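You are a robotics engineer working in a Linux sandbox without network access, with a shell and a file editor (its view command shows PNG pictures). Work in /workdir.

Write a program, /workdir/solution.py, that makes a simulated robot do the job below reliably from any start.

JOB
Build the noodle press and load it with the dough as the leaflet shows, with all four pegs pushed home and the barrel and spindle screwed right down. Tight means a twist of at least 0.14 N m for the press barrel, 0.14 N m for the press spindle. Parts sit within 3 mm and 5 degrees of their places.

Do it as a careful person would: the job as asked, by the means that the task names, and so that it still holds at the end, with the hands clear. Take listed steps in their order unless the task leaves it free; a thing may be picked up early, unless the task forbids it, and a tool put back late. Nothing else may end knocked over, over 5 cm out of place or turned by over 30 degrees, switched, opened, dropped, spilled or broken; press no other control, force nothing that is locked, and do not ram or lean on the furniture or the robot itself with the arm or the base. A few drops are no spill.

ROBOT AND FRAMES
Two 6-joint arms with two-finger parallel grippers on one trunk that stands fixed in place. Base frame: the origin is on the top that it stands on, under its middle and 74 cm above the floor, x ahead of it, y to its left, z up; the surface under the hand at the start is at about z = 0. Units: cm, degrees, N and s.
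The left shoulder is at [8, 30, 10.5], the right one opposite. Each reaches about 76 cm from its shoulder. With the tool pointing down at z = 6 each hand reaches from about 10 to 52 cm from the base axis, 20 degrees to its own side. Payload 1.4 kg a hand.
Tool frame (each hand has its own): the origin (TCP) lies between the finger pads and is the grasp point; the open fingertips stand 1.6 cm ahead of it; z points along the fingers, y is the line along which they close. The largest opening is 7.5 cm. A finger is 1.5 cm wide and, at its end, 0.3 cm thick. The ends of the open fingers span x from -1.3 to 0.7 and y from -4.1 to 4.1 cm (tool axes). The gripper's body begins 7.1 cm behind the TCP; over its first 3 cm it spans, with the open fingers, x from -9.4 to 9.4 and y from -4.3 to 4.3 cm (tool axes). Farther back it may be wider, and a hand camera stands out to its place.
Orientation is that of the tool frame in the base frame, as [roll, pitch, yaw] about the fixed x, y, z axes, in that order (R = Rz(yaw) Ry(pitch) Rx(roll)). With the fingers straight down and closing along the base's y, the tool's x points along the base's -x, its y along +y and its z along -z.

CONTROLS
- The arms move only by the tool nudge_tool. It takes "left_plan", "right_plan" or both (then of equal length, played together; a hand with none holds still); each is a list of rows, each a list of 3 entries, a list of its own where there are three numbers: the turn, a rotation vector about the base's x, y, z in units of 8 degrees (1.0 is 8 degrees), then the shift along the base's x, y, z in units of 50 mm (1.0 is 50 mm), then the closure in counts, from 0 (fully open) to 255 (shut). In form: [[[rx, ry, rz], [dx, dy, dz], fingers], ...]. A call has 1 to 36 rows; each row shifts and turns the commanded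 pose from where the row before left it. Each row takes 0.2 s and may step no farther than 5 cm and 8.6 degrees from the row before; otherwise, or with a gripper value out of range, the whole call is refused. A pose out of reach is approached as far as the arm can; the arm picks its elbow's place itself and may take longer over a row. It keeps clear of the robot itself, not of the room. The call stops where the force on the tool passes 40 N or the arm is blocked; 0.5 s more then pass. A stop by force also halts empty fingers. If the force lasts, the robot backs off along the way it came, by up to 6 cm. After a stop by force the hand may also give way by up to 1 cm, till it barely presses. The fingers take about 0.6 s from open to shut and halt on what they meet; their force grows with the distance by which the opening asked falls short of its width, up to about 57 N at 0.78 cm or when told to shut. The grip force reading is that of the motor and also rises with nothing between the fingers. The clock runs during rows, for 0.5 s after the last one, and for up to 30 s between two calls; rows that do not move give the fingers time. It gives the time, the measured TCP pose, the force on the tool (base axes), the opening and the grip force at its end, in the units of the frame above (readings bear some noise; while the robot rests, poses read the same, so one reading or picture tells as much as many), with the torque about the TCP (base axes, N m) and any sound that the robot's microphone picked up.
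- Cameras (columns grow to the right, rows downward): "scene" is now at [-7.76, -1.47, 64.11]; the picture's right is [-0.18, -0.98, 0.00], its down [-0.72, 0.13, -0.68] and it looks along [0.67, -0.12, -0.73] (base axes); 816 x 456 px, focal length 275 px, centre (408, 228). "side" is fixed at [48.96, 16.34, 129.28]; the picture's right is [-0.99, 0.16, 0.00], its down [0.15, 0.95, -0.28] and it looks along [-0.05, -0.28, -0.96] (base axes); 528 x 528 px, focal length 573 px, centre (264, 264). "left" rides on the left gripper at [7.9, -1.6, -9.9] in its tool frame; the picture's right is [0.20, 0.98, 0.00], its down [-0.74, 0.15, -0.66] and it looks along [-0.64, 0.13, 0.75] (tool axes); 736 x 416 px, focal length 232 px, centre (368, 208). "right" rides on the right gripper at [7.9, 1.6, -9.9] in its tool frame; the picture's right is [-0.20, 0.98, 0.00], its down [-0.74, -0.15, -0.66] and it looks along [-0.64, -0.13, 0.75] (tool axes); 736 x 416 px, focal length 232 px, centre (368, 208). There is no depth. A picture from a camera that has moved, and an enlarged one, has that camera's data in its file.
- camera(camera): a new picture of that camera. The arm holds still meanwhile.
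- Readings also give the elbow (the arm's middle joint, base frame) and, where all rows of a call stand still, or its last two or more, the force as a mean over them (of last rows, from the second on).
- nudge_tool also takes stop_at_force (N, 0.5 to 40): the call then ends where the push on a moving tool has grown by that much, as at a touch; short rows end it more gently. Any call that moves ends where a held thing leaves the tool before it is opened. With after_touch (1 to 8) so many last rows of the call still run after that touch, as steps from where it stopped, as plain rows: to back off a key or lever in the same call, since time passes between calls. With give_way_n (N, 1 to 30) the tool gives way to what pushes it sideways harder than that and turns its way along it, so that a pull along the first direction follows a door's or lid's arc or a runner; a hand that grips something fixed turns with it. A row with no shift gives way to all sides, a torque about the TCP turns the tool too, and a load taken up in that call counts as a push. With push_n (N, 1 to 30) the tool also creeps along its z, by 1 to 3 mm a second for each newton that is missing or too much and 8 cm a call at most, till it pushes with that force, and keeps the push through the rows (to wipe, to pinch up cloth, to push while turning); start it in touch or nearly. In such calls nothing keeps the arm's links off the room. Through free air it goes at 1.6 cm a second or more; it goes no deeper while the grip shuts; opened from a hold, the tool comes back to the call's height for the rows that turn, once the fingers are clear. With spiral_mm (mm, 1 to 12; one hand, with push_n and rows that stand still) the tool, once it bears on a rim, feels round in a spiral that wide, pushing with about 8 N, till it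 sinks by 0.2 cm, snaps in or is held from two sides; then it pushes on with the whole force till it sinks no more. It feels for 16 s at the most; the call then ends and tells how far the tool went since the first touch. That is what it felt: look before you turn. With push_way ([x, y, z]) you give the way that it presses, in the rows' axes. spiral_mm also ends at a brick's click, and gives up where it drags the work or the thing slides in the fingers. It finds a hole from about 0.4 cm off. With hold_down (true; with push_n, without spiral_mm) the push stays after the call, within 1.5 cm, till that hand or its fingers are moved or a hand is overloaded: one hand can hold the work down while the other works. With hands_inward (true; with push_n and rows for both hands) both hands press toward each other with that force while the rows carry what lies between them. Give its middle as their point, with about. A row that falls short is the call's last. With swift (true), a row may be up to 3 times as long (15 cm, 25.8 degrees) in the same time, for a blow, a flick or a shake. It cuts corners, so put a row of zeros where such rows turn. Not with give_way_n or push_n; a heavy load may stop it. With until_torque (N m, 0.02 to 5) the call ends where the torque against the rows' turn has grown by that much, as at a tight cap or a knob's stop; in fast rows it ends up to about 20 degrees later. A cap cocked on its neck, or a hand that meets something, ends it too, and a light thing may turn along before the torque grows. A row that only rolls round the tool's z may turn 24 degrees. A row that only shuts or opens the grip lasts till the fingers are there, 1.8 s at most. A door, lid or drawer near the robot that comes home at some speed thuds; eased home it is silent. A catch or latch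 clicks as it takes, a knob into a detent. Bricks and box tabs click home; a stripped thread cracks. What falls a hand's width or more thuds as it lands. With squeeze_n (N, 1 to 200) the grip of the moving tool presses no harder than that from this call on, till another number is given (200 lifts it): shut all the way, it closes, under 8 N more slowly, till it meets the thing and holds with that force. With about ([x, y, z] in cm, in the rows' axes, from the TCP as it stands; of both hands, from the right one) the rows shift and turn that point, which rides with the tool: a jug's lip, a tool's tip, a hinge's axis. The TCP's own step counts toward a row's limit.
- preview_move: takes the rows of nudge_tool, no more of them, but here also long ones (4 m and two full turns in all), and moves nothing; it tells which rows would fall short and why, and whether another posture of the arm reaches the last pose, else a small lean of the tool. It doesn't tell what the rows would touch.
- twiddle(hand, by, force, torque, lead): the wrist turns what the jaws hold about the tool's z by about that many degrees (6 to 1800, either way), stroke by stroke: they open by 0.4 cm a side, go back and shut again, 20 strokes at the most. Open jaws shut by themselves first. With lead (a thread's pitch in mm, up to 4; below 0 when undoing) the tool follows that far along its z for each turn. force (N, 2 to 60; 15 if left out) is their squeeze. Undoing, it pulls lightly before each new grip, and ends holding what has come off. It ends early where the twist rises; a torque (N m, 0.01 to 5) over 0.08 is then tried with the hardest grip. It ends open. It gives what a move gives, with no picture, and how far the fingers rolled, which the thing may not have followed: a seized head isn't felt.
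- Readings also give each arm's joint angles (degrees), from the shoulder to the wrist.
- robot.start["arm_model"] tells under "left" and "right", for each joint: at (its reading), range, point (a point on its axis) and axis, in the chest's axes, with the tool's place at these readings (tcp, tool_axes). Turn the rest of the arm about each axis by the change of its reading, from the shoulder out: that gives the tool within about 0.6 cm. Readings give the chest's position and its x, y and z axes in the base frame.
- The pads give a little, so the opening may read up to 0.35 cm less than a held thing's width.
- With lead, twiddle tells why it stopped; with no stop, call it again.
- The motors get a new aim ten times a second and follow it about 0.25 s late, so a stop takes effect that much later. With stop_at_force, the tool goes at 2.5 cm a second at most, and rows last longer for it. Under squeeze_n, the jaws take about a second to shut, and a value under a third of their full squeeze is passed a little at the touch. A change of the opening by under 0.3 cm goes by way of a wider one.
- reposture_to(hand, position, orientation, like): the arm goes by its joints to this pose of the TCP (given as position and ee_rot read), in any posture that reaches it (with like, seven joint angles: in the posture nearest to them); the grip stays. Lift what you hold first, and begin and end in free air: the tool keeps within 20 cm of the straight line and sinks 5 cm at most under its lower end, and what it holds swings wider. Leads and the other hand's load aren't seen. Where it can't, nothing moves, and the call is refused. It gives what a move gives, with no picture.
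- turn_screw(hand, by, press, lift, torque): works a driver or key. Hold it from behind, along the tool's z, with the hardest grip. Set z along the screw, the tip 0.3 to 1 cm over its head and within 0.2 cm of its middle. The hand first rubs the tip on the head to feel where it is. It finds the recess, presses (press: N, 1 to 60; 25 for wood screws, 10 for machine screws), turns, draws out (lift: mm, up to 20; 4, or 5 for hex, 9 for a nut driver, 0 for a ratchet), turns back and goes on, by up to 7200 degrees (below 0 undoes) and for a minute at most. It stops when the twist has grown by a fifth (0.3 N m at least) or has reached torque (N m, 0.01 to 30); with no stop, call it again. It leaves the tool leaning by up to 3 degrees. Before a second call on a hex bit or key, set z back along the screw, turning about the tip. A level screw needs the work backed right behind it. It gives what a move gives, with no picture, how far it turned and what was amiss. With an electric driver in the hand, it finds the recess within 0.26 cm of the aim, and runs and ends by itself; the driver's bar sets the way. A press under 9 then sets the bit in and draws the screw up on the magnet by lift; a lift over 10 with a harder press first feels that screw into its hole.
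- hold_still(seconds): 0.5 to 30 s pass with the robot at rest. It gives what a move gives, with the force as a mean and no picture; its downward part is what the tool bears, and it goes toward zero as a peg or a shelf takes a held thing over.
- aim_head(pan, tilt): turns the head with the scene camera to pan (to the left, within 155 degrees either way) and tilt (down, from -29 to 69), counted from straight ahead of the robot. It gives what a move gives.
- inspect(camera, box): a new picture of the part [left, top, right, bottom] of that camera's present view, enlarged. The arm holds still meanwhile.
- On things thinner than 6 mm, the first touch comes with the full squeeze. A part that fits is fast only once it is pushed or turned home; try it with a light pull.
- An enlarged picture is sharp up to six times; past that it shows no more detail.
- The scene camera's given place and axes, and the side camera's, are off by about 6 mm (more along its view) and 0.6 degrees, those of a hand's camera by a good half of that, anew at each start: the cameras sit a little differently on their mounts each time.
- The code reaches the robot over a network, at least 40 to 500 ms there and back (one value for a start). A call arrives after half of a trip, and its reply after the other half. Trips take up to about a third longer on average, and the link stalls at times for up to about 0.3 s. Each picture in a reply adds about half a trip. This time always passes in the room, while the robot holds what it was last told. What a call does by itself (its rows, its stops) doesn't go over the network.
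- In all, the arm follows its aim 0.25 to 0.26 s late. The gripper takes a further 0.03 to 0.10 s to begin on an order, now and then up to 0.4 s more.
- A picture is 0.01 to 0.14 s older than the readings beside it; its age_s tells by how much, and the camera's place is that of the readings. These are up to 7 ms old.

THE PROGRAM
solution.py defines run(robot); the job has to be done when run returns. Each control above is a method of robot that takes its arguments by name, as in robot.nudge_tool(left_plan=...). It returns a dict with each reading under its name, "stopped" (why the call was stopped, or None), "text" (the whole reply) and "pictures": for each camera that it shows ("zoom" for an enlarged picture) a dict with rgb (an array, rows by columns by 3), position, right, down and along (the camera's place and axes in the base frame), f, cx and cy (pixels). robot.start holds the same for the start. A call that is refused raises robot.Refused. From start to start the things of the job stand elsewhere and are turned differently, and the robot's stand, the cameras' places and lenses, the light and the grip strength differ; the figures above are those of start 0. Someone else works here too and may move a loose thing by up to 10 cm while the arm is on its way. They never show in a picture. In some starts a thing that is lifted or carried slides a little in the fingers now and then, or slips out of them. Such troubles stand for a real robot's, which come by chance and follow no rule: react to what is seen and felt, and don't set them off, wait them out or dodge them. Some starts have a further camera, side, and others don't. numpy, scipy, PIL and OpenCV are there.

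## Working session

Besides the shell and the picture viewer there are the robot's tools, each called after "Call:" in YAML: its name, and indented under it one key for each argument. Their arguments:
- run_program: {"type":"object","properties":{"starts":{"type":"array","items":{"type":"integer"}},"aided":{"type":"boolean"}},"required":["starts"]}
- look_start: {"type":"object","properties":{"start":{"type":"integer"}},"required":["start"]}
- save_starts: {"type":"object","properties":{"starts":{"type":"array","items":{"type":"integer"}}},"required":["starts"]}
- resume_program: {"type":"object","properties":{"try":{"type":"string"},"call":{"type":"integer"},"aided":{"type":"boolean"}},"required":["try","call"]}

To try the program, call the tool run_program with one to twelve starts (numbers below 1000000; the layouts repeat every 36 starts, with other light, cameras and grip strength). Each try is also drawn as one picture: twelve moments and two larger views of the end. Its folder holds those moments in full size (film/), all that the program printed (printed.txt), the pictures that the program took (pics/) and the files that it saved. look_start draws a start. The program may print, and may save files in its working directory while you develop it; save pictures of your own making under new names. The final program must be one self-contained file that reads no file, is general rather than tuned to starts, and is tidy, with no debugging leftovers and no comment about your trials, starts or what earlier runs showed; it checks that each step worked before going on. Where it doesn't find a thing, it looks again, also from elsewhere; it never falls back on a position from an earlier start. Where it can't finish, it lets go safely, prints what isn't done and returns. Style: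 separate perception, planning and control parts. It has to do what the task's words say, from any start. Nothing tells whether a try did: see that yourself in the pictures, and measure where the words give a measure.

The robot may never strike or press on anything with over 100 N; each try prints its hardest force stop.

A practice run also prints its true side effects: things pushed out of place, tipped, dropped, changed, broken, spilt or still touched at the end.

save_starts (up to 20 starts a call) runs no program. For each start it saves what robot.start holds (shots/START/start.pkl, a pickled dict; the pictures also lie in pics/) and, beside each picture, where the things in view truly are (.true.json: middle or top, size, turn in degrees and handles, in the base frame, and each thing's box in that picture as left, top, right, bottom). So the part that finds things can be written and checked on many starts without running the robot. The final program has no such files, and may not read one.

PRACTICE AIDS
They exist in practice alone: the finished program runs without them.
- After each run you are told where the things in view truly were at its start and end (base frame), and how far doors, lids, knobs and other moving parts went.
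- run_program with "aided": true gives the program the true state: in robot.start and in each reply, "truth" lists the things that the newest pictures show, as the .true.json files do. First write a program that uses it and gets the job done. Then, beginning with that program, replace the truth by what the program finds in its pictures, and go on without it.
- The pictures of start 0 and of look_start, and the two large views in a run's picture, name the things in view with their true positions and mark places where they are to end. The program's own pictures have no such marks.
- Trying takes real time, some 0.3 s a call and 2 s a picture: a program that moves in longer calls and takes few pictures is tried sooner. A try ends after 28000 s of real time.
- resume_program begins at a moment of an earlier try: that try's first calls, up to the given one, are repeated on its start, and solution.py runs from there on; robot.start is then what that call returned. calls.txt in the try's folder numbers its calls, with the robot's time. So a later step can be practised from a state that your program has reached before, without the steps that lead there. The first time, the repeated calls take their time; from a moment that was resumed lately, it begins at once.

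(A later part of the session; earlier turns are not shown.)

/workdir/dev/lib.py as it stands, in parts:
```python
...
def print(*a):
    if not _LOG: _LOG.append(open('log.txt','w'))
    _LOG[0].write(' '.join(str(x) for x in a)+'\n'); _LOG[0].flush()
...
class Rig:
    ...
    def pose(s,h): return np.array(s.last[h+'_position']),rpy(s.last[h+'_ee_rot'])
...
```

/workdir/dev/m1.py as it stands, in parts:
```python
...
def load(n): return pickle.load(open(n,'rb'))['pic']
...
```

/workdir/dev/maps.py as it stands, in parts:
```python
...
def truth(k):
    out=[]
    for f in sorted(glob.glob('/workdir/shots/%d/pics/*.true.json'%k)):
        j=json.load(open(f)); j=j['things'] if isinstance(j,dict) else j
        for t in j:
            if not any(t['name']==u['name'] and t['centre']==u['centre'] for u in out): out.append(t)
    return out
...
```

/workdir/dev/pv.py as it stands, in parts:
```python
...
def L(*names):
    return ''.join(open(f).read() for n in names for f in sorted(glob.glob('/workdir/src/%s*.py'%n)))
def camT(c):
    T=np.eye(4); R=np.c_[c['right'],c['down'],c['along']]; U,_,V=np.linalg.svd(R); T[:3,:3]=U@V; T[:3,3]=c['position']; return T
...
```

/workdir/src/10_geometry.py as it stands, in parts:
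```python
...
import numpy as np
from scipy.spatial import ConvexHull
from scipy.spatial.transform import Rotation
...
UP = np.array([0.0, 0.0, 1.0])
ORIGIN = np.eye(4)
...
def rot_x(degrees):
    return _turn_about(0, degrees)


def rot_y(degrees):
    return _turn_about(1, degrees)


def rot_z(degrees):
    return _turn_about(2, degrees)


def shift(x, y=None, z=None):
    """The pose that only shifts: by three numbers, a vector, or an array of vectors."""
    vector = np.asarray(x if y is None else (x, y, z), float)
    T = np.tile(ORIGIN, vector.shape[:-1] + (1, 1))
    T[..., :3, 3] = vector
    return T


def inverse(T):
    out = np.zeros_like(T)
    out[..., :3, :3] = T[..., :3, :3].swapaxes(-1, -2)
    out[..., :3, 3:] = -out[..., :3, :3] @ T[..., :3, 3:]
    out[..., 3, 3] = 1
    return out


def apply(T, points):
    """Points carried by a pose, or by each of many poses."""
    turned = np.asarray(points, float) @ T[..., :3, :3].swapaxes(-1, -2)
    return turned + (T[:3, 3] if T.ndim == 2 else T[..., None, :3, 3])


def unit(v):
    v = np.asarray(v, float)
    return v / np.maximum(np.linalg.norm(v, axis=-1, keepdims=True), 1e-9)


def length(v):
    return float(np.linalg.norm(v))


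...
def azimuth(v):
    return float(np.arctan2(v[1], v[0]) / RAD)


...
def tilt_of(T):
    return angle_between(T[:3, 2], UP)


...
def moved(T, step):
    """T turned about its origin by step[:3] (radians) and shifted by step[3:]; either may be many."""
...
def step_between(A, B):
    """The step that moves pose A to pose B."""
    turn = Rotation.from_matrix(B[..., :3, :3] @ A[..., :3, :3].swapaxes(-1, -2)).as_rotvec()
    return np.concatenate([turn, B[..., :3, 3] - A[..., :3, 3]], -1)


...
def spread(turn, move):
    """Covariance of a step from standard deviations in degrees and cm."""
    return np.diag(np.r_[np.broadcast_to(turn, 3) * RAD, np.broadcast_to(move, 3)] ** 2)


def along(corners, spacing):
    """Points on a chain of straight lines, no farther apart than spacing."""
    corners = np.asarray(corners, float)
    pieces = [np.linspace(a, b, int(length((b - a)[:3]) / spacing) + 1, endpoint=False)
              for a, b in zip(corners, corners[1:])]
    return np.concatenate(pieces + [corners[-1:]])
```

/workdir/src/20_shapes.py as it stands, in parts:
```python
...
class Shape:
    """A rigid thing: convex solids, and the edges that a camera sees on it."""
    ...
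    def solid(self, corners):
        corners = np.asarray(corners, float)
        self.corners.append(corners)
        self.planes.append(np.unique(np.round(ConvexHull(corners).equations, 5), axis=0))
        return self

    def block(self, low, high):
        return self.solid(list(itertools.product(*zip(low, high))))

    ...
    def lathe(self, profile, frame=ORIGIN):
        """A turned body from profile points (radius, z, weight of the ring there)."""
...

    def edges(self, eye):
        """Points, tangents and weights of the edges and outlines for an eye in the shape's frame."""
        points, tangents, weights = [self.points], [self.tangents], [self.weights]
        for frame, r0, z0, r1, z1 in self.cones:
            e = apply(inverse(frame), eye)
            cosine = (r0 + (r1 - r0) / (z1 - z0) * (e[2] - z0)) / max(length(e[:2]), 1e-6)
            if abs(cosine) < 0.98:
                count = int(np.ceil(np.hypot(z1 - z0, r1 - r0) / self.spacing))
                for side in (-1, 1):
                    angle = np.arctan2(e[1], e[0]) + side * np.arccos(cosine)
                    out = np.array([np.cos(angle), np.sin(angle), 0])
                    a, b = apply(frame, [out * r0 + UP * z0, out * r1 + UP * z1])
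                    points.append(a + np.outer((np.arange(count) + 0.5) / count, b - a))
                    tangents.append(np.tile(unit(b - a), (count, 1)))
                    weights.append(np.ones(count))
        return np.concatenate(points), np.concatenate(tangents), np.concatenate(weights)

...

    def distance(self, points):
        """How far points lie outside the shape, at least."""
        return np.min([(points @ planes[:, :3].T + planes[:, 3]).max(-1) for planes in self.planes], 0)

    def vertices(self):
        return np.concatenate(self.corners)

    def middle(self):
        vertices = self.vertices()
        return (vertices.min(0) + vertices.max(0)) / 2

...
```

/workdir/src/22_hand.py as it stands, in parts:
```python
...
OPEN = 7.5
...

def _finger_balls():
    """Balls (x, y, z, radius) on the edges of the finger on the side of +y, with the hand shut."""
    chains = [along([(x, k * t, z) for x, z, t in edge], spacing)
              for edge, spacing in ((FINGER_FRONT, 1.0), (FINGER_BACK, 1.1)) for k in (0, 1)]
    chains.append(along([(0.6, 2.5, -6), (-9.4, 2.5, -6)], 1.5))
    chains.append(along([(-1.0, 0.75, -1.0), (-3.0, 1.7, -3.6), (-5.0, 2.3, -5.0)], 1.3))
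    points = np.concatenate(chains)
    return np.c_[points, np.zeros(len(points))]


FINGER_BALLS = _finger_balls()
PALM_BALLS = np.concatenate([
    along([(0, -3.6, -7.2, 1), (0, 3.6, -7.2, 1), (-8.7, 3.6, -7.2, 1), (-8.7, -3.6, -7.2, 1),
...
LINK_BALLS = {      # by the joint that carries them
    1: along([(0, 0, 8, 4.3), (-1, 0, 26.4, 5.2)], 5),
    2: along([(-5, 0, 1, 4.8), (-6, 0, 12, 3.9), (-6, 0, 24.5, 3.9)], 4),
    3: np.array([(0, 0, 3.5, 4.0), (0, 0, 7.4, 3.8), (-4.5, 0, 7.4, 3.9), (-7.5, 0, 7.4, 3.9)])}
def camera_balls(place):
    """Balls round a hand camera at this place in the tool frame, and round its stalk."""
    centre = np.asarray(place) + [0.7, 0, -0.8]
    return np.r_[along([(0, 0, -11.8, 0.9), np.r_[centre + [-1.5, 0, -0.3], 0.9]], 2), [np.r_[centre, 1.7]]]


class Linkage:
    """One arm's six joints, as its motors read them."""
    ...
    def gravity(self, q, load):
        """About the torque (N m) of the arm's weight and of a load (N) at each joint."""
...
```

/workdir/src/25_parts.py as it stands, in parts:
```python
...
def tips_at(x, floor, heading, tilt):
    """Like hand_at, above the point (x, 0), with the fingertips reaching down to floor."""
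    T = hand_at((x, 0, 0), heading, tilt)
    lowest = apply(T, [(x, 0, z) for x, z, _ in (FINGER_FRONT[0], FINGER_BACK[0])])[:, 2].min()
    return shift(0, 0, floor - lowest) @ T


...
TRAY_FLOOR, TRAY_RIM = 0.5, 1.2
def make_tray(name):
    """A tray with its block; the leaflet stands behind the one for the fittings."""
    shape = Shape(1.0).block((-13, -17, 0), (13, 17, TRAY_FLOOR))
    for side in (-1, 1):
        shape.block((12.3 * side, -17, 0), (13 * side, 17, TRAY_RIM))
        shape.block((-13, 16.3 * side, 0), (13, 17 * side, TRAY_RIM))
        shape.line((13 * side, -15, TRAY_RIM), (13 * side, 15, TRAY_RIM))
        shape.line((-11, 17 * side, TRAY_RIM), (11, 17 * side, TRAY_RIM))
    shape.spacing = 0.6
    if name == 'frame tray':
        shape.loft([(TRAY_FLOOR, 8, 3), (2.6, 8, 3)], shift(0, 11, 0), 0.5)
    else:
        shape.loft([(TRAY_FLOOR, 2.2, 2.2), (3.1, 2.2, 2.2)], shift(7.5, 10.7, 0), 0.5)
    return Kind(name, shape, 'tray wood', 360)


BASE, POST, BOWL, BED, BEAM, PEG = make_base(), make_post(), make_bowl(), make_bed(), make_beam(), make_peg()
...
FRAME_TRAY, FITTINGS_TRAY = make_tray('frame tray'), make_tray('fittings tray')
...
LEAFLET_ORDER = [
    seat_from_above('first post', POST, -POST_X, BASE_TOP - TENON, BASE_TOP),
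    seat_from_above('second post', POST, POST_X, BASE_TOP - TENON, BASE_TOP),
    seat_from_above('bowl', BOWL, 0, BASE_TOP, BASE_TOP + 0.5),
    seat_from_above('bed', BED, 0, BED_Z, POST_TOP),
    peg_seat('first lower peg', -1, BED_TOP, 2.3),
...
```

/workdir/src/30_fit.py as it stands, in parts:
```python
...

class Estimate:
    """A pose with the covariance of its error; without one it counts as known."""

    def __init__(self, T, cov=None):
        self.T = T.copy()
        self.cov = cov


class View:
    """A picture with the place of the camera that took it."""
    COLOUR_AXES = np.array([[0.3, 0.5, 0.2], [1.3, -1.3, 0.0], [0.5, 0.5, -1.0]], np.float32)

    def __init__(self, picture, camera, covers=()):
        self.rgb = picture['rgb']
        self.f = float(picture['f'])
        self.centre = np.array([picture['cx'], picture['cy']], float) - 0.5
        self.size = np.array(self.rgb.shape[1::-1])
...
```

```bash
cd /workdir && cat > src/35_calibration.py <<'E'


# ======================================================================
# Perception: where the arms truly are
# ======================================================================

class ArmModel:
    """Where an arm's links, hand and camera truly are, given what its motors read.

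    The joints have offsets and bend under load, the foot stands a little off, and a small
    rest depends on the posture. The hand camera's pictures teach all of that."""
    OFFSET, BEND, FOOT, REST = (slice(k, k + 6) for k in range(0, 24, 6))
    REST_SPREAD = spread(0.25, 0.15)

    def __init__(self, side):
        self.linkage = Linkage(side)
        s = self.linkage.sign
        self.mount = shift(7.9, -1.6 * s, -9.9) @ rot_z(90 - 11.6 * s) @ rot_x(-41.1)
        self.palm = np.r_[PALM_BALLS, camera_balls(self.mount[:3, 3])]
        self.load = 0.0
        self.state = np.r_[0, 0.3, 0, 0, 0, 0, 0, 0.045, 0.045, 0.33, 0.65, 0.1,
                           0, -0.97 * RAD, 0, 0, 0, -0.17, np.zeros(6)]
        self.cov = np.diag(np.r_[0.7, 0.4, 0.4, 2.0, 1.6, 2.3, 0.001, 0.02, 0.04, 0.1, 0.3, 0.3, np.zeros(12)] ** 2)
        self.cov[self.FOOT, self.FOOT] = spread((0.25, 0.35, 0.1), (0.9, 0.6, 0.25))
        self.cov[self.REST, self.REST] = self.REST_SPREAD

    def _footing(self, state):
        return moved(shift(self.linkage.foot), state[self.FOOT]) @ shift(-self.linkage.foot)

    def _bend(self, q, state):
        return state[self.OFFSET] + state[self.BEND] * self.linkage.gravity(q, self.load)

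    def frames(self, q, state=None):
        state = self.state if state is None else state
        footing = self._footing(state)
        frames = [footing @ frame for frame in self.linkage.frames(q + self._bend(q, state))]
        return frames[:6] + [moved(frames[6], state[self.REST])]

    def tool(self, q):
        return self.frames(q)[6]

    def solve(self, T):
        """The readings at which the tool is truly at these poses."""
        q = bent = self.linkage.solve(inverse(self._footing(self.state)) @ moved(T, -self.state[self.REST]))
        for _ in range(3):
            q = bent - self._bend(q, self.state)
        return q

    def _slopes(self, q):
        """The camera's pose, and how it changes with each number of the state."""
        poses = np.array([self.frames(q, self.state + d)[6] for d in np.r_[np.zeros((1, 24)), 1e-4 * np.eye(24)]])
        poses = poses @ self.mount
        return poses[0], step_between(poses[0], poses[1:]).T / 1e-4

    def camera(self, q):
        T, J = self._slopes(q)
        return Estimate(T, J @ self.cov @ J.T)

    def learn(self, q, camera):
        """Takes over what a fit has found out about the camera's pose."""
        T, J = self._slopes(q)
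        before = J @ self.cov @ J.T
        gain = self.cov @ J.T @ np.linalg.inv(before)
        self.state = self.state + gain @ step_between(T, camera.T)
        self.cov = self.cov - gain @ (before - camera.cov) @ gain.T
        self.state[self.REST] += step_between(self.tool(q), camera.T @ inverse(self.mount))

    def travel(self, q_from, q_to):
        """Forgets the posture's own error as the arm leaves that posture."""
        keep = np.ones(24)
        keep[self.REST] = kept = 0.97 * np.exp(-(length(q_to - q_from) / 45) ** 1.5)
        self.state = self.state * keep
        self.cov = self.cov * np.outer(keep, keep)
        self.cov[self.REST, self.REST] += (1 - kept ** 2) * self.REST_SPREAD
E
python - <<'E'
exec(open('/workdir/dev/pv.py').read()); exec(L('10','20','22','30','35'))
np.set_printoptions(precision=3,suppress=True,linewidth=200)
def readT(r,h): e=r[h+'_ee_rot']; return shift(r[h+'_position'])@rot_z(e[2])@rot_y(e[1])@rot_x(e[0])
for h in ('left','right'):
    m=ArmModel(h); print(m.mount); S=[]
    for k in range(26):
        s=pickle.load(open('/workdir/shots/%d/start.pkl'%k,'rb'))
        S.append(step_between(m.mount,inverse(readT(s,h))@camT(s['pictures'][h])))
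    S=np.array(S); S[:,:3]/=RAD; print(S.mean(0),S.std(0))
    q=np.array([10,20,100,50,80,10.]); t=time.time(); T=m.tool(q); print(m.solve(T)-q,time.time()-t); t=time.time(); m.camera(q); print(time.time()-t)
E
```

```text
[[ 0.201 -0.738 -0.644  7.9  ]
 [ 0.98   0.152  0.132 -1.6  ]
 [ 0.    -0.657  0.754 -9.9  ]
 [ 0.     0.     0.     1.   ]]
[ 0.029  0.061 -0.112  0.001 -0.026  0.044] [0.065 0.057 0.057 0.057 0.041 0.04 ]
[ 0.  0.  0.  0. -0. -0.] 0.0011906623840332031
0.006566762924194336
[[-0.201 -0.738 -0.644  7.9  ]
 [ 0.98  -0.152 -0.132  1.6  ]
 [ 0.    -0.657  0.754 -9.9  ]
 [ 0.     0.     0.     1.   ]]
[ 0.001  0.059  0.1    0.001  0.025 -0.135] [0.066 0.053 0.065 0.068 0.054 0.019]
[ 0.  0.  0.  0. -0. -0.] 0.0010492801666259766
0.0067903995513916016
```

```bash
cd /workdir && python - <<'E'
exec(open('/workdir/dev/maps.py').read().split("if __name__")[0])
from collections import defaultdict
d=defaultdict(list)
for k in range(26):
    for t in truth(k):
        d[t['name']].append((t['foot_top_z'][0],t['foot_top_z'][1],t.get('tilt',0),k))
for n,v in d.items():
    from collections import Counter
    print(n,Counter((a,b,c) for a,b,c,k in v).most_common(), [k for a,b,c,k in v if c and c>1])
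print(truth(0)[:3])
print([ (t['name'],t['centre'],t['size'],t['yaw']) for t in truth(0) if 'peg' in t['name']])
E
cat dev/pfit.py; cat dev/t1.py
```

```text
press base [((0.0, 3.2, 0), 26)] []
press post [((0.6, 25.9, 0), 52)] []
steel bowl [((0.5, 4.9, 0), 17), ((0.0, 4.4, 0), 8), ((-0.2, 4.9, 3), 1)] [23]
press bed [((0.5, 3.1, 0), 21), ((0.0, 2.6, 0), 5)] []
noodle die [((0.0, 1.5, 0), 20), ((0.5, 2.0, 0), 6)] []
rice dough [((0.5, 3.3, 0), 13), ((0.0, 2.8, 0), 13)] []
press plunger [((0.0, 4.8, 0), 23), ((0.5, 5.3, 0), 3)] []
press beam [((0.5, 2.5, 0), 19), ((0.0, 2.0, 0), 7)] []
press peg [((0.5, 2.3, 0), 63), ((0.0, 1.8, 0), 41)] []
press barrel [((0.5, 6.7, 0), 26)] []
press spindle [((0.5, 8.2, 0), 13), ((0.0, 7.7, 0), 12), ((-0.8, 5.0, 88), 1)] [17]
frame tray [((0.0, 2.7, 0), 12)] []
fittings tray [((0.0, 3.1, 0), 14)] []
[{'name': 'press base', 'centre': [55.2, -8.8, 1.6], 'size': [23.0, 11.0, 3.2], 'yaw': 91.0, 'tilt': 0, 'foot_top_z': [0.0, 3.2], 'box': [0, 190, 177, 274]}, {'name': 'press post', 'centre': [48.8, 22.8, 13.3], 'size': [1.6, 5.6, 25.3], 'yaw': -94.0, 'tilt': 0, 'foot_top_z': [0.6, 25.9], 'box': [218, 233, 301, 416]}, {'name': 'press post', 'centre': [48.2, 13.8, 13.3], 'size': [1.6, 5.6, 25.3], 'yaw': -94.0, 'tilt': 0, 'foot_top_z': [0.6, 25.9], 'box': [71, 217, 228, 416]}]
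[('press peg', [28.2, -43.5, 1.4], [4.8, 1.6, 1.8], 52.0), ('press peg', [24.2, -50.4, 1.4], [4.8, 1.6, 1.8], 31.0), ('press peg', [14.5, -35.8, 0.9], [4.8, 1.6, 1.8], 85.0), ('press peg', [12.8, -56.0, 0.9], [4.8, 1.6, 1.8], 31.0)]
def pfit(items,maker,dims,free,reaches,sd=.2):
    "items: (view,name,estimate). fits poses, cameras and the free dims"
    d=dict(dims); unk=[]
    for v,n,e in items:
        for x in (e,v.camera):
            if x.cov is not None and x not in unk: unk.append(x)
    slot={x:slice(6*k,6*k+6) for k,x in enumerate(unk)}; N=6*len(unk); exp={x:x.T.copy() for x in unk}
    for reach in reaches:
      for rep in range(3):
        S=maker(d); S2=[maker({**d,f:d[f]+1e-5}) for f in free]
        ss=[Sight(v,S[n],e) for v,n,e in items]
        H=np.zeros((N+len(free),)*2); g=np.zeros(N+len(free))
        for x in unk: K=np.linalg.inv(x.cov); H[slot[x],slot[x]]=K; g[slot[x]]=K@step_between(exp[x],x.T)
        for k,f in enumerate(free): H[N+k,N+k]=1/sd**2; g[N+k]=(d[f]-dims[f])/sd**2
        for s,(v,n,e) in zip(ss,items):
            if not s.trace(): continue
            span=max(reach*s.scale(),2.5); s.search(span)
            world,res,w,slope=s.equations(.5*span); J=np.zeros((len(world),len(g)))
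            for x,sg in ((e,1),(v.camera,-1)):
                if x in slot: J[:,slot[x]]=sg*np.c_[np.cross(world-x.T[:3,3],slope),slope]
            eye=apply(inverse(e.T),v.eye); P0=S[n].edges(eye)[0]
            for k,f in enumerate(free):
                P1=S2[k][n].edges(eye)[0]
                if len(P1)==len(P0): J[:,N+k]=np.sum(slope*(((P1-P0)[s.kept]/1e-5)@e.T[:3,:3].T),1)
            w=w/(1+(.03*s.scale())**2); H+=J.T@(J*w[:,None]); g+=J.T@(w*res)
        st=-np.linalg.solve(H,g)
        for x in unk: x.T=moved(x.T,st[slot[x]])
        for k,f in enumerate(free): d[f]+=st[N+k]
    sg=np.sqrt(np.diag(np.linalg.inv(H)))[N:]
    print(' '.join('%s=%.3f(%.0f)'%(f,d[f],s*1000) for f,s in zip(free,sg)))
    return d,ss
exec(open('/workdir/dev/pv.py').read()); t0=time.time(); exec(L('10','20','22','25','30')); print(time.time()-t0,{k.name:len(k.skin) for k in KIT},len(FINGER_BALLS),len(PALM_BALLS))
sys.path.insert(0,'dev'); import kin
for h in ('left','right'):
    A=Linkage(h); q=np.array([[20,10,90,50,70,30.],[50,-20,110,20,130,-70]]); T=A.tool(q); print(A.solve(T).round(3),T[0,:3,3]-kin.fk(h,q[0])[0],A.margin(q),A.gravity(q,0).round(2))
ims=[]
for f in ('gy0','gx0','gxx255','gz0'):
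    D=pickle.load(open('runs/008_start14/%s.pkl'%f,'rb')); v=View(D['pic'],Estimate(camT(D['pic']))); q=np.delete(D['read']['right_joint angles'],2)+[-.3,-.1,-.8,.6,-.15,-1.36]
    F=Linkage('right').frames(q); im=v.rgb.copy(); o=D['read']['right_opening']; f1=FINGER_BALLS+[0,o/2,0,0]
    for T,B in [(F[6],np.r_[f1,f1*[1,-1,1,1],PALM_BALLS,camera_balls([7.9,1.6,-9.9])])]+[(F[j],b) for j,b in LINK_BALLS.items()]:
        P=apply(T,B[:,:3])
        for p,u,r in zip(P,v.project(P),B[:,3]): cv2.circle(im,(int(u[0]),int(u[1])),max(1,int(r*v.pixels_per_cm(p))),(0,255,0),1,cv2.LINE_AA)
    ims.append(im)
sheet(ims,2,'pics/a.png')
```

```bash
cd /workdir && python - <<'E'
import re
s=open('src/22_hand.py').read()
s=s.replace("""    points = np.concatenate(chains)
    return np.c_[points, np.zeros(len(points))]


FINGER_BALLS = _finger_balls()
""","""    return np.concatenate(chains)


FINGER_POINTS = _finger_points()
""").replace('def _finger_balls():\n    """Balls (x, y, z, radius) on the edges','def _finger_points():\n    """Points on the edges')
s=s.replace("PALM_BALLS = np.concatenate([","PALM_BALLS = np.concatenate([      # x, y, z, radius")
s=s.replace("1: along([(0, 0, 8, 4.3), (-1, 0, 26.4, 5.2)], 5)","1: along([(0, 0, 13, 4.3), (-1, 0, 26.4, 5.2)], 5)")
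open('src/22_hand.py','w').write(s)
s=open('src/20_shapes.py').read()
s=s.replace('''    def edges(self, eye):''','''    def joined(self, other, T):
        """A new shape of this one and another that stands in it at T."""
        both, back = Shape(), inverse(T)
        both.corners = self.corners + [apply(T, corners) for corners in other.corners]
        both.planes = self.planes + [planes @ back for planes in other.planes]
        both.points = np.r_[self.points, apply(T, other.points)]
        both.tangents = np.r_[self.tangents, other.tangents @ T[:3, :3].T]
        both.weights = np.r_[self.weights, other.weights]
        both.cones = self.cones + [(T @ cone[0],) + cone[1:] for cone in other.cones]
        return both

    def edges(self, eye):''')
s=s.replace('''    def distance(self, points):
        """How far points lie outside the shape, at least."""
        return np.min([(points @ planes[:, :3].T + planes[:, 3]).max(-1) for planes in self.planes], 0)

''','')
open('src/20_shapes.py','w').write(s)
s=open('src/25_parts.py').read()
s=s.replace("shape = Shape(1.0).block((-13, -17, 0), (13, 17, TRAY_FLOOR))","shape = Shape(1.0)")
open('src/25_parts.py','w').write(s)
E
cat > src/28_world.py <<'E'


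class Thing(Estimate):
    """A thing on the table. The base's shape grows as parts are added to it."""

    def __init__(self, kind, T):
        super().__init__(T)
        self.kind, self.shape = kind, kind.shape

    @property
    def centre(self):
        return apply(self.T, self.kind.shape.middle())

    def bottom(self):
        return apply(self.T, self.shape.vertices())[:, 2].min()

    def upright(self):
        return tilt_of(self.T) < 20


def make_fixtures():
    """The wall, the camera's pole and the arms' feet."""
    shape = Shape().block((70, -150, -5), (90, 150, 100))
    shape.lathe([(6.0, 0, 0), (6.0, 4, 0), (3.0, 4, 0), (3.0, 70, 0)], shift(-8, 0, 0))
    for y in (-30, 30):
        shape.block((1.5, y - 10.3, 0), (10.5, y + 10.3, 2)).lathe([(5.2, 0, 0), (5.2, 14, 0)], shift(6, y, 0))
    return shape


def make_leaflet():
    """The room that the leaning leaflet takes, in the frame of the fittings tray."""
    return Shape().solid([(x, y, z) for x in (-24, 24) for y, z in ((18.3, 0), (31, 30), (45, 0), (45, 30))])


FIXTURES, LEAFLET = make_fixtures(), make_leaflet()


class World:
    """What is known to be on the table; a part in a hand isn't among it."""

    def __init__(self):
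        self.things = []

    def all(self, *kinds):
        return [thing for thing in self.things if thing.kind in kinds]

    def one(self, kind):
        return next(iter(self.all(kind)), None)

    def trays(self):
        return self.all(FRAME_TRAY, FITTINGS_TRAY)

    def floor_at(self, points):
        """The height of the surface under points."""
        floor = np.zeros(np.shape(points)[:-1])
        for tray in self.trays():
            local = np.abs(apply(inverse(tray.T), points))
            floor = np.where((local[..., 0] < 12.8) & (local[..., 1] < 16.8), TRAY_FLOOR, floor)
        return floor

    def bodies(self, without=()):
        """Shape and pose of all that stands in an arm's way."""
        bodies = [(thing.shape, thing.T) for thing in self.things if thing not in without]
        return bodies + [(LEAFLET, tray.T) for tray in self.all(FITTINGS_TRAY)] + [(FIXTURES, ORIGIN)]
E
python - <<'E'
s=open('/workdir/src/30_fit.py').read()
est=s[s.index('class Estimate:'):s.index('class View:')]
s=s.replace(est,'')
open('/workdir/src/30_fit.py','w').write(s)
w=open('/workdir/src/28_world.py').read()
open('/workdir/src/28_world.py','w').write('\n\n'+est+w.lstrip('\n'))
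E
cat > src/50_room.py <<'E'


# ======================================================================
# Planning: free room and ways through it
# ======================================================================

class Stuck(Exception):
    """A step can't be done as things stand."""


class Obstacles:
    """Convex solids in the base frame."""
    FAR = 3.0

    def __init__(self, bodies):
        corners = [apply(T, points) for shape, T in bodies for points in shape.corners]
        self.planes = [planes @ inverse(T) for shape, T in bodies for planes in shape.planes]
        self.low = np.array([points.min(0) for points in corners]).reshape(-1, 3)
        self.high = np.array([points.max(0) for points in corners]).reshape(-1, 3)

    def gap(self, centres, radii=0.0):
        """For each row of balls, the least gap to the solids, up to FAR."""
        gaps = np.full(len(centres), self.FAR)
        reach = self.FAR + np.max(radii)
        low, high = centres.min(1) - reach, centres.max(1) + reach
        near = np.all((low[:, None] < self.high) & (high[:, None] > self.low), -1)
        for k in np.flatnonzero(near.any(0)):
            rows, planes = near[:, k], self.planes[k].astype(np.float32)
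            points = centres[rows].astype(np.float32)
            outside = (planes[:, :3] @ points.reshape(-1, 3).T + planes[:, 3:]).max(0).reshape(len(points), -1)
            gaps[rows] = np.minimum(gaps[rows], (outside - radii).min(1))
        return gaps


def arm_balls(model, q, opening):
    """Centres and radii of balls that cover fingertips, fingers, palm and links, for many postures."""
    frames = model.frames(q)
    finger = FINGER_POINTS + np.multiply.outer(np.broadcast_to(opening, len(q)), [[0, 0.5, 0]])
    fingers = apply(frames[6], np.concatenate([finger, finger * [1, -1, 1]], 1))
    tips = np.tile(FINGER_POINTS[:, 2] > -1.5, 2)
    links = np.concatenate([apply(frames[joint], balls[:, :3]) for joint, balls in LINK_BALLS.items()], 1)
    return [(fingers[:, tips], 0.0), (fingers[:, ~tips], 0.0),
            (apply(frames[6], model.palm[:, :3]), model.palm[:, 3]),
            (links, np.concatenate(list(LINK_BALLS.values()))[:, 3])]


def arm_shape(model, q):
    """An arm's bulk as convex solids."""
    _, (fingers, _), (palm, radii), _ = arm_balls(model, q[None], OPEN)
    frames = model.frames(q)
    groups = [(apply(frames[joint], balls[:, :3]), balls[:, 3]) for joint, balls in LINK_BALLS.items()]
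    tips = apply(frames[6], [(0, side * 4.1, 1.6) for side in (-1, 1)])
    groups += [(palm[0], radii), (np.r_[fingers[0], tips], np.zeros(len(fingers[0]) + 2))]
    rays = unit([ray for ray in itertools.product((-1, 0, 1), repeat=3) if any(ray)])
    shape = Shape()
    for centres, radii in groups:
        outermost = np.argmax(centres @ rays.T + radii[:, None], 0)
        shape.solid(centres[outermost] + (radii[outermost, None] + 0.2) * rays)
    return shape


class Room:
    """The room that one arm has. Its fingers may touch the handled thing, which stands on floor."""
    LEAST = np.array([0.03, 0.25, 0.35, 1.0])
    WANTED = np.array([0.8, 1.3, 1.8, 3.0])
    CRUISING = np.array([2.5, 9.0])      # gap to things and height above the table on the way

    def __init__(self, model, bodies, handled=(), floor=0.0):
        self.model, self.floor = model, floor
        self.others, self.handled = Obstacles(bodies), Obstacles(handled)

    def gaps(self, q, opening):
        """The gaps of fingertips, fingers, palm and links to things, and their heights."""
        groups = arm_balls(self.model, q, opening)
        gaps = np.stack([self.others.gap(*group) for group in groups], 1)
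        for k in (2, 3):
            gaps[:, k] = np.minimum(gaps[:, k], self.handled.gap(*groups[k]))
        (palm, radii), (links, thickness) = groups[2:]
        upper_arm = len(LINK_BALLS[1])
        apart = np.linalg.norm(palm[:, :, None] - links[:, None, :upper_arm], axis=-1)
        gaps[:, 3] = np.minimum(gaps[:, 3], (apart - radii[:, None] - thickness[:upper_arm]).min((1, 2)))
        return gaps, np.stack([(centres[..., 2] - radii).min(1) for centres, radii in groups], 1)

    def reach_cost(self, tools):
        q = self.model.solve(tools)
        margin = self.model.linkage.margin(q)
        return q, np.where(margin > 2, 2 * np.exp(-np.maximum(margin, 0) / 7), np.inf)

    def cost(self, tools, opening):
        """How cramped the arm is with its tool at each of these poses; infinite where it can't be."""
        q, cost = self.reach_cost(tools)
        reached = np.isfinite(cost)
        if reached.any():
            gaps, heights = self.gaps(q[reached], np.broadcast_to(opening, cost.shape)[reached])
            heights -= self.floor
            heights[:, 0] += np.where(heights[:, 0] > 0.05, 1, -1)
            gaps = np.minimum(gaps, heights)
            cramped = 3 * np.sum(np.maximum(1 - gaps / self.WANTED, 0) ** 2, 1)
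            cost[reached] += np.where((gaps < self.LEAST).any(1), np.inf, cramped)
        return cost

    def leeway(self, q, opening, load):
        """The least gap and height of the arm and of the points that it carries in its tool's frame."""
        gaps, heights = self.gaps(q, opening)
        leeway = np.c_[gaps.min(1), heights.min(1)]
        if load is not None:
            points = apply(self.model.tool(q), load)
            leeway = np.minimum(leeway, np.c_[self.others.gap(points), points[..., 2].min(1)])
        return leeway

    def route(self, start, goal, opening, load=None):
        """Postures that lead from start to goal with room to spare, on straight lines of the joints."""
        linkage = self.model.linkage
        ends = np.array([start, goal])
        end_leeway = self.leeway(ends, opening, load)
        least_margin = min(linkage.margin(ends).min(), 5) - 1
        scale = np.array([0.7, 0.7, 0.6, 0.35, 0.35, 0.2])      # about cm for a degree

        def free(q, slack):
            away = np.linalg.norm((q[:, None] - ends) * scale, axis=-1)
            needed = np.minimum(self.CRUISING, (end_leeway + away[..., None] * [0.15, 0.3]).min(1))
            return np.all(self.leeway(q, opening, load) > needed * slack - 0.25, 1) & (linkage.margin(q) > least_margin)

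        def clear(a, b, slack):
            return free(np.linspace(a, b, int(length((b - a) * scale) / 1.3) + 3), slack).all()

        if clear(start, goal, 1.0):
            return ends
        random = np.random.default_rng(0)
        for count, slack in ((40, 1.0), (130, 1.0), (250, 0.7), (400, 0.45)):
            shares = np.clip(random.uniform(-0.3, 1.3, (6 * count, 1)), 0, 1)
            nodes = start + shares * (goal - start) + np.array([0, -12, -6, 0, 0, 0]) * random.random((6 * count, 1))
            nodes += random.normal(size=nodes.shape) * random.uniform(2, count / 12 + 8, (6 * count, 1)) / scale / 2
            nodes = np.r_[ends, nodes[free(nodes, slack)][:count]]
            way = lazy_shortest_way(nodes * scale, lambda a, b: clear(nodes[a], nodes[b], slack))
            if way:
                return nodes[way]
        raise Stuck('there is no free way for the arm')


def lazy_shortest_way(points, clear, patience=250):
    """Indices of a short chain from point 0 to point 1; only promising links are tested."""
    lengths = np.linalg.norm(points[:, None] - points, axis=-1) + 3
    good = set()
    while patience > 0:
        total, before = dijkstra(lengths, indices=0, return_predecessors=True)
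        if not np.isfinite(total[1]):
            break
        way = [1]
        while way[0]:
            way.insert(0, before[way[0]])
        for a, b in zip(way, way[1:]):
            if (a, b) not in good:
                patience -= 1
                if not clear(a, b):
                    lengths[a, b] = lengths[b, a] = 0
                    break
                good.add((a, b))
        else:
            return way
    return None
E
cat > src/52_holds.py <<'E'


# ======================================================================
# Planning: how to hold a part, and where to put it
# ======================================================================

# A hold: the tool's pose on the part, the part's pose, and where the empty hand comes from or leaves to.
Hold = namedtuple('Hold', 'cost grip tool part back')
FINGER_GAP = 0.9
STANDOFF = 1.5      # a part waits so far from the press before it goes in


def opening_for(width, gap=FINGER_GAP):
    return np.minimum(width + 2 * gap, OPEN)


def best_holds(room, grips, poses, way, gap=FINGER_GAP):
    """For each grip the best hold on a part at one of poses, from which it can be shifted along way."""
    tools = poses @ np.array([grip.pose for grip in grips])[:, None]
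    widths = np.array([grip.width for grip in grips])[:, None] + np.zeros(tools.shape[:2])

    def add(cost, moved_tools, opening, share):
        alive = np.isfinite(cost)
        cost = cost.copy()
        if alive.any():
            cost[alive] += share * room.cost(moved_tools[alive], opening[alive])
        return cost

    cost = add(np.zeros(widths.shape), tools, opening_for(widths, gap), 1.0)
    for offset in way:
        cost = add(cost, shift(offset) @ tools, widths, 0.7 / len(way))
    backward = -tools[..., :3, 2]
    options = []
    for direction, extra in ((backward, 0.0), (UP + 0 * backward, 0.1), (unit(backward * [1, 1, 0] + 0.1 * UP), 0.2)):
        blocked = np.sum(direction * backward, -1) < 0.6
        option = np.where(blocked, np.inf, cost + extra)
        for distance in (5.0, 2.5):
            option = add(option, shift(distance * direction) @ tools, opening_for(widths, gap), 0.25)
        options.append((option, shift(5.0 * direction) @ tools))
    costs, backs = (np.array(values) for values in zip(*options))
    holds = []
    for g, grip in enumerate(grips):
        option, p = np.unravel_index(costs[:, g].argmin(), costs[:, g].shape)
        holds.append(Hold(costs[option, g, p], grip, tools[g, p], poses[p], backs[option, g, p]))
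    return holds


def lift_for(kind):
    return 3.5 if kind is POST else 2.5


def holds_on_table(model, bodies, kind, T, grips):
    """The holds for picking a part up at T, or for putting it down there."""
    floor = apply(T, kind.shape.vertices())[:, 2].min()
    room = Room(model, bodies, [(kind.shape, T)], floor)
    return best_holds(room, grips, T @ kind.turns, [lift_for(kind) * UP])


def holds_at_seat(model, bodies, press, seat, grips):
    """The holds for bringing a part to its seat."""
    entry = press[:3, :3] @ seat.entry
    T = shift(seat.drop * entry) @ press @ seat.pose
    span = seat.travel + STANDOFF - seat.drop
    way = np.outer(np.linspace(0, span, int(span / 4) + 2)[1:], entry)
    return best_holds(Room(model, bodies, [(seat.kind.shape, T)]), grips, T @ seat.kind.turns, way, 0.5)
E
sed -i 's/^from scipy.spatial import ConvexHull/from scipy.sparse.csgraph import dijkstra\nfrom scipy.spatial import ConvexHull/' src/10_geometry.py
cat > dev/site.py <<'E'
exec(open('/workdir/dev/pv.py').read()); exec(L('10','2','3','5'))
np.set_printoptions(precision=2,suppress=True,linewidth=200)
M={h:ArmModel(h) for h in ('left','right')}
def study(P,verbose=False):
    shape=BASE.shape; out=[]
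    for seat in LEAFLET_ORDER:
        bodies=[(shape,P),(FIXTURES,ORIGIN)]; row=[]
        for h in M:
            H=holds_at_seat(M[h],bodies,P,seat,seat.kind.grips); c=np.array([x.cost+x.grip.cost for x in H]); row.append(c.min())
            if verbose and np.isfinite(c.min()):
                b=H[c.argmin()]; print(seat.name,h,'%.2f'%c.min(),'n',np.isfinite(c).sum(),'tilt %.0f head %.0f'%(180-tilt_of(b.tool),azimuth(b.tool[:3,2])),M[h].solve(b.tool).round(0), c if 'peg' in seat.name or 'beam' in seat.name else '')
        out.append(row); shape=shape.joined(seat.kind.shape,seat.pose)
    return np.array(out)
if __name__=='__main__':
    t=time.time(); study(shift(32,2,0)@rot_z(90),True); print(time.time()-t)
E
export OMP_NUM_THREADS=1; python dev/site.py
```

```text
first post left 0.66 n 4 tilt 75 head -0 [ 72.  15. 110.   8. 156.  41.] 
first post right 0.44 n 6 tilt 75 head -0 [ 64. -10. 138.  -6. 150.  30.] 
second post left 0.37 n 6 tilt 75 head -0 [ 60. -19. 146.  -8. 146.  25.] 
second post right 0.73 n 3 tilt 75 head -0 [ 74.  23.  98.  14. 158.  44.] 
bowl left 1.13 n 4 tilt 42 head -52 [ 56.  -4. 128.  13.  92.  -7.] 
bowl right 1.19 n 4 tilt 42 head 52 [ 60.   4. 120.  13.  95.  -4.] 
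bed left 0.37 n 4 tilt 47 head -15 [ 57.  -2. 116.  28. 118.  32.] 
bed right 0.41 n 3 tilt 47 head 15 [ 60.   5. 107.  30. 121.  35.] 
first lower peg right 1.37 n 1 tilt 46 head 90 [ 22.  -3. 114.  49.  48. -60.] [ inf  inf  inf  inf  inf 1.37  inf  inf  inf  inf]
second lower peg left 1.46 n 1 tilt 46 head -90 [ 14.  -4. 114.  56.  45. -70.] [ inf  inf  inf  inf  inf 1.46  inf  inf  inf  inf]
die left 0.84 n 3 tilt 30 head -15 [ 51.   8.  95.  51. 106.  33.] 
die right 0.86 n 3 tilt 30 head 15 [ 55.  16.  86.  54. 108.  36.] 
barrel left 0.16 n 4 tilt 35 head -0 [ 54.   9.  89.  59. 117.  49.] 
barrel right 0.29 n 4 tilt 35 head -0 [ 58.  17.  79.  63. 118.  53.] 
dough left 2.08 n 3 tilt 32 head -15 [ 52.   8.  84.  61. 108.  32.] 
dough right 2.20 n 2 tilt 32 head 15 [ 55.  16.  74.  64. 109.  36.] 
plunger left 0.48 n 3 tilt 32 head -15 [ 51.   8.  81.  63. 108.  32.] 
plunger right 0.60 n 3 tilt 45 head 15 [ 59.   6.  89.  49. 119.  35.] 
beam left 0.97 n 2 tilt 46 head -90 [ 35.   5.  81.  63.  53. -44.] [ inf  inf  inf  inf  inf 0.97  inf  inf  inf  inf  inf 1.73]
beam right 0.82 n 2 tilt 46 head 90 [ 40.   9.  76.  60.  56. -39.] [ inf  inf  inf  inf  inf 0.82  inf  inf  inf  inf  inf 1.44]
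spindle left 0.55 n 5 tilt 54 head -70 [ 37.  -5.  83.  52.  64. -20.] 
spindle right 0.35 n 5 tilt 54 head 90 [ 38.   9.  66.  64.  50. -37.] 
0.3812601566314697
```

```bash
cd /workdir && cat > dev/t2.py <<'E'
exec(open('/workdir/dev/site.py').read().split("if __name__")[0])
shape=BASE.shape
for seat in LEAFLET_ORDER[:11]: shape=shape.joined(seat.kind.shape,seat.pose)
seat=LEAFLET_ORDER[11]
P=shift(32,2,0)@rot_z(90)
for tilt in (35,41,46,52,60):
    g=tips_at(-1.7,0.25,0,tilt)
    room=Room(M['right'],[(shape,P),(FIXTURES,ORIGIN)])
    for d in (1.0,2.3,4.7):
        T=(shift(0,-d,0)@P@seat.pose@g)[None]; q,c=room.reach_cost(T); print(tilt,d,q[0],c,*room.gaps(q,2.6))
    T=(shift(30,-30,0)@g)[None]; q,c=room.reach_cost(T); print('  pick heights',room.gaps(q,2.6)[1])
E
export OMP_NUM_THREADS=1; python dev/t2.py
```

```text
35 1.0 [ 29.39   7.5   68.25  85.17  59.53 -55.32] [1.33] [[0.25 2.92 3.   3.  ]] [[23.65 26.59 27.42 18.96]]
35 2.3 [ 27.21   6.48  69.32  86.37  58.88 -57.73] [inf] [[0.58 3.   3.   3.  ]] [[23.65 26.59 27.42 18.98]]
35 4.7 [ 22.96   4.96  70.81  88.94  57.72 -62.54] [inf] [[1.99 3.   3.   3.  ]] [[23.65 26.59 27.42 19.02]]
  pick heights [[ 0.25  3.19  4.02 14.23]]
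41 1.0 [ 26.47   4.03  74.31  80.34  53.57 -56.39] [0.67] [[0.25 2.96 3.   3.  ]] [[23.65 26.36 25.98 19.03]]
41 2.3 [ 24.18   3.3   74.94  82.07  52.8  -59.09] [0.86] [[0.49 2.96 3.   3.  ]] [[23.65 26.36 25.98 19.04]]
41 4.7 [ 19.72   2.35  75.66  85.65  51.48 -64.48] [1.43] [[2.04 3.   3.   3.  ]] [[23.65 26.36 25.98 19.05]]
  pick heights [[ 0.25  2.96  2.58 13.48]]
46 1.0 [ 24.05   1.43  79.21  76.35  48.48 -57.08] [0.38] [[0.25 2.75 3.   3.  ]] [[23.65 26.15 24.74 19.06]]
46 2.3 [ 21.66   0.93  79.49  78.56  47.62 -60.07] [0.52] [[0.41 2.93 3.   3.  ]] [[23.65 26.15 24.74 19.06]]
46 4.7 [ 17.04   0.45  79.6   83.08  46.18 -66.08] [0.99] [[2.05 3.   3.   3.  ]] [[23.65 26.15 24.74 19.06]]
  pick heights [[ 0.25  2.75  1.34 12.7 ]]
52 1.0 [ 21.19  -1.4   84.96  71.46  42.28 -57.59] [0.19] [[0.25 2.47 3.   3.  ]] [[23.65 25.87 23.23 19.06]]
52 2.3 [ 18.7   -1.6   84.85  74.34  41.31 -61.02] [0.28] [[0.33 3.   3.   3.  ]] [[23.65 25.87 23.23 19.05]]
52 4.7 [ 13.92  -1.49  84.22  80.17  39.75 -67.96] [0.65] [[2.05 3.   3.   3.  ]] [[23.65 25.87 23.23 19.06]]
  pick heights [[ 0.25  2.47 -0.17 11.62]]
60 1.0 [ 17.57  -4.73  92.56  64.37  33.93 -57.41] [0.07] [[0.25 2.07 3.   3.  ]] [[23.65 25.47 21.19 19.01]]
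60 2.3 [ 14.98  -4.51  91.91  68.38  32.82 -61.66] [0.12] [[0.25 3.   3.   3.  ]] [[23.65 25.47 21.19 19.01]]
60 4.7 [ 10.03  -3.49  90.2   76.55  31.15 -70.43] [0.39] [[2.06 3.   3.   3.  ]] [[23.65 25.47 21.19 19.03]]
  pick heights [[ 0.25  2.07 -2.21  9.91]]
```

```bash
cd /workdir && python - <<'E'
s=open('src/52_holds.py').read()
old=s[s.index("    for direction, extra in"):s.index("    costs, backs =")]
new='''    level_way = unit(backward * [1, 1, 0] + 0.1 * UP)
    for direction, lean, extra in ((backward, 0, 0.0), (UP + 0 * backward, 0, 0.1), (level_way, 10, 0.2)):
        option = np.where(np.sum(direction * backward, -1) < 0.55, np.inf, cost + extra)
        back, half_way = (shift(share * BACK_OFF * direction) @ tools @ rot_y(-share * lean) for share in (1, 0.5))
        for stop in (back, half_way):
            option = add(option, stop, opening_for(widths, gap), 0.25)
        options.append((option, back))
'''
s=s.replace(old,new).replace("FINGER_GAP = 0.9\n","FINGER_GAP = 0.9\nBACK_OFF = 4.5\n")
open('src/52_holds.py','w').write(s)
E
cat > dev/t2.py <<'E'
exec(open('/workdir/dev/site.py').read().split("if __name__")[0])
print([s.name for s in LEAFLET_ORDER])
for x,y,yaw in [(x,2,90) for x in (20,24,28,32,36,40,44,48,52)]+[(32,y,90) for y in (-12,-6,8,14,20)]+[(32,2,a) for a in (50,70,110,130)]+[(40,y,90) for y in (-12,14,20)]:
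    o=study(shift(x,y,0)@rot_z(yaw)); best=o.min(1); own=np.array([o[i,j] for i,j in enumerate([0,0,1,0,1,0,1,1,1,1,0,1,0,1])])
    print(x,y,yaw,'%.1f %.1f'%(best.sum(),own.sum()),own.round(1))
E
export OMP_NUM_THREADS=1; python dev/t2.py
```

```text
['first post', 'second post', 'bowl', 'bed', 'first lower peg', 'second lower peg', 'die', 'barrel', 'dough', 'plunger', 'beam', 'first upper peg', 'second upper peg', 'spindle']
20 2 90 inf inf [2.1 3.7 1.1 5.4 1.8 2.1 1.2 0.6 2.4 0.7 0.7 2.2 inf 0.1]
24 2 90 inf inf [1.2 1.  1.1 0.5 1.5 1.6 1.  0.5 2.3 0.7 0.7 2.4 inf 0.1]
28 2 90 inf inf [0.9 0.6 1.1 0.4 1.4 1.5 0.9 0.4 2.2 0.6 0.8 2.7 inf 0.2]
32 2 90 inf inf [0.7 0.4 1.2 0.4 1.4 1.4 0.9 0.3 2.2 0.6 0.9 3.  inf 0.3]
36 2 90 inf inf [0.5 0.3 1.1 0.2 1.4 1.5 0.9 0.2 2.2 0.6 inf inf inf 0.5]
40 2 90 inf inf [0.4 0.3 1.1 0.3 1.4 1.5 0.9 0.3 2.3 0.6 inf inf inf 0.6]
44 2 90 inf inf [0.3 0.3 1.1 0.4 1.5 1.7 1.  0.3 2.3 0.6 inf inf inf 2. ]
48 2 90 inf inf [0.3 0.3 1.2 inf 1.7 2.1 1.3 0.4 2.3 0.6 inf inf inf 2. ]
52 2 90 inf inf [0.3 0.3 1.3 inf 3.5 inf 1.7 0.5 3.5 0.8 inf inf inf 2. ]
32 -12 90 inf inf [1.3 0.6 1.4 inf inf 1.3 0.6 0.1 2.  0.4 inf inf 1.7 0.9]
32 -6 90 inf inf [0.8 0.5 1.1 5.3 1.7 1.3 0.8 0.1 2.  0.4 0.8 inf 2.1 0.6]
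32 8 90 inf inf [0.5 0.9 1.1 0.1 1.3 2.1 1.  0.5 2.3 0.6 inf 1.9 inf 0.2]
32 14 90 inf inf [0.4 inf 1.1 0.2 1.3 inf 1.3 0.8 2.8 0.9 inf 1.7 inf 0.8]
32 20 90 inf inf [0.4 inf 1.6 0.2 1.3 inf 8.7 2.3 inf 2.  inf 1.6 inf inf]
32 2 50 inf inf [0.3 0.4 1.  0.  1.7 inf 3.3 5.3 2.4 0.8 inf 1.6 inf 0. ]
32 2 70 inf inf [0.3 0.4 1.1 0.1 1.5 inf 1.3 0.8 2.4 0.7 inf 1.6 inf 0. ]
32 2 110 inf inf [2.1 1.8 1.1 5.4 2.8 1.6 0.8 0.  2.  0.4 0.6 inf 1.7 0.8]
32 2 130 inf inf [2.1 inf 2.4 inf inf 2.8 0.8 0.  2.  0.3 0.4 inf 1.8 2. ]
40 -12 90 inf inf [0.7 0.4 1.2 inf inf 1.3 0.8 0.  2.  0.3 inf inf 2.6 1. ]
40 14 90 inf inf [0.3 0.5 1.2 0.  1.3 inf 2.5 0.9 5.6 1.1 inf 2.6 inf 2.5]
40 20 90 inf inf [0.3 0.9 1.6 0.  1.3 inf inf inf inf inf inf inf inf 3.6]
```

```bash
cd /workdir && cat > dev/t2.py <<'E'
exec(open('/workdir/dev/site.py').read().split("if __name__")[0])
def mg(h,T): q=M[h].solve(T); return M[h].linkage.margin(q).min()
for tilt,fl in ((46,.25),(50,.6),(57,.25)):
  print('tilt',tilt); g=tips_at(-1.7,fl,0,tilt); gb=tips_at(0,.35,0,min(tilt,48))
  for yaw in (80,90,100):
    for x in (18,22,26,30,34):
        row=''
        for y in (-8,-4,0,4,8,12):
            P=shift(x,y,0)@rot_z(yaw)
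            r=mg('right',P@LEAFLET_ORDER[11].pose@shift([(-d,0,0) for d in (1,4.2)])@g); l=mg('left',P@LEAFLET_ORDER[12].pose@shift([(-d,0,0) for d in (1,4.2)])@g)
            b=[mg(h,P@rot_z(a)@shift([(0,0,z) for z in (21.4,27)])@gb) for h,a in (('left',180),('right',0))]
            row+=' | %3.0f %3.0f b%3.0f %3.0f'%(l,r,*b)
        if yaw==90 or x==22: print(yaw,x,row)
E
export OMP_NUM_THREADS=1; python dev/t2.py
```

```text
tilt 46
80 22  |  13 -15 b 18  17 |   5   1 b 17  22 |  -5  10 b 14  25 | -16  15 b  9  27 | -26  21 b  2  28 | -34  27 b -8  26
90 18  |  20 -25 b 27  13 |  14  -9 b 26  19 |   6   6 b 23  23 |  -9  14 b 19  26 | -25  20 b 13  27 | -37  26 b  4  26
90 22  |  22 -21 b 24  11 |  15  -8 b 23  17 |   5   5 b 21  21 |  -8  15 b 17  23 | -21  22 b 11  24 | -31  28 b  2  23
90 26  |  20 -18 b 20   8 |  13  -7 b 20  14 |   4   4 b 18  18 |  -7  13 b 14  20 | -18  20 b  8  20 | -27  25 b -0  18
90 30  |  18 -16 b 15   5 |  11  -7 b 16  10 |   3   3 b 14  14 |  -7  11 b 10  16 | -16  18 b  5  15 | -25  22 b -3  -2
90 34  |  14 -16 b -8   1 |   8  -8 b  9   5 |   1   1 b  8   8 |  -8   8 b  5   9 | -16  14 b  1  -8 | -25  18 b -6 -99
100 22  |  21 -26 b 28   2 |  15 -16 b 27   9 |  10  -5 b 25  14 |   1   5 b 22  17 | -15  13 b 17  18 | -29  19 b 10  16
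tilt 50
80 22  |  15 -19 b 21  19 |   6   0 b 20  25 |  -6   9 b 16  28 | -18  13 b 11  31 | -29  19 b  3  31 | -38  25 b -7  30
90 18  |  19 -30 b 30  15 |  13 -11 b 29  21 |   7   7 b 26  26 | -11  13 b 21  29 | -30  19 b 15  30 | -41  25 b  5  30
90 22  |  24 -24 b 28  12 |  17  -9 b 26  19 |   5   5 b 24  24 |  -9  17 b 19  26 | -24  24 b 12  28 | -35  30 b  3  27
90 26  |  23 -21 b 24  10 |  15  -8 b 23  16 |   4   4 b 21  21 |  -8  15 b 16  23 | -21  23 b 10  24 | -31  30 b  1  23
90 30  |  21 -19 b 19   7 |  13  -8 b 19  13 |   3   3 b 17  17 |  -8  13 b 13  19 | -19  21 b  7  19 | -28  26 b -1  11
90 34  |  17 -18 b  9   3 |  10  -9 b 13   8 |   1   1 b 12  12 |  -9  10 b  8  13 | -18  17 b  3   9 | -28  23 b -5 -99
100 22  |  19 -29 b 31   3 |  13 -18 b 31  11 |   9  -6 b 28  16 |   0   6 b 25  20 | -19  15 b 19  21 | -34  22 b 11  20
tilt 57
80 22  |  22 -25 b 21  19 |   9  -1 b 20  25 |  -7   7 b 16  28 | -22  11 b 11  31 | -34  16 b  3  31 | -42  22 b -7  30
90 18  |  16 -36 b 30  15 |  11 -16 b 29  21 |   8   8 b 26  26 | -16  11 b 21  29 | -36  16 b 15  30 | -46  22 b  5  30
90 22  |  22 -29 b 28  12 |  18 -12 b 26  19 |   7   7 b 24  24 | -12  18 b 19  26 | -29  22 b 12  28 | -40  27 b  3  27
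90 26  |  29 -24 b 24  10 |  21 -10 b 23  16 |   7   7 b 21  21 | -10  21 b 16  23 | -24  29 b 10  24 | -35  33 b  1  23
90 30  |  29 -22 b 19   7 |  19  -8 b 19  13 |   6   6 b 17  17 |  -8  19 b 13  19 | -22  29 b  7  19 | -32  37 b -1  11
90 34  |  26 -21 b  9   3 |  16  -8 b 13   8 |   4   4 b 12  12 |  -8  16 b  8  13 | -21  26 b  3   9 | -31  33 b -5 -99
100 22  |  16 -34 b 31   3 |  11 -22 b 31  11 |   7  -7 b 28  16 |  -1   9 b 25  20 | -25  22 b 19  21 | -39  31 b 11  20
```

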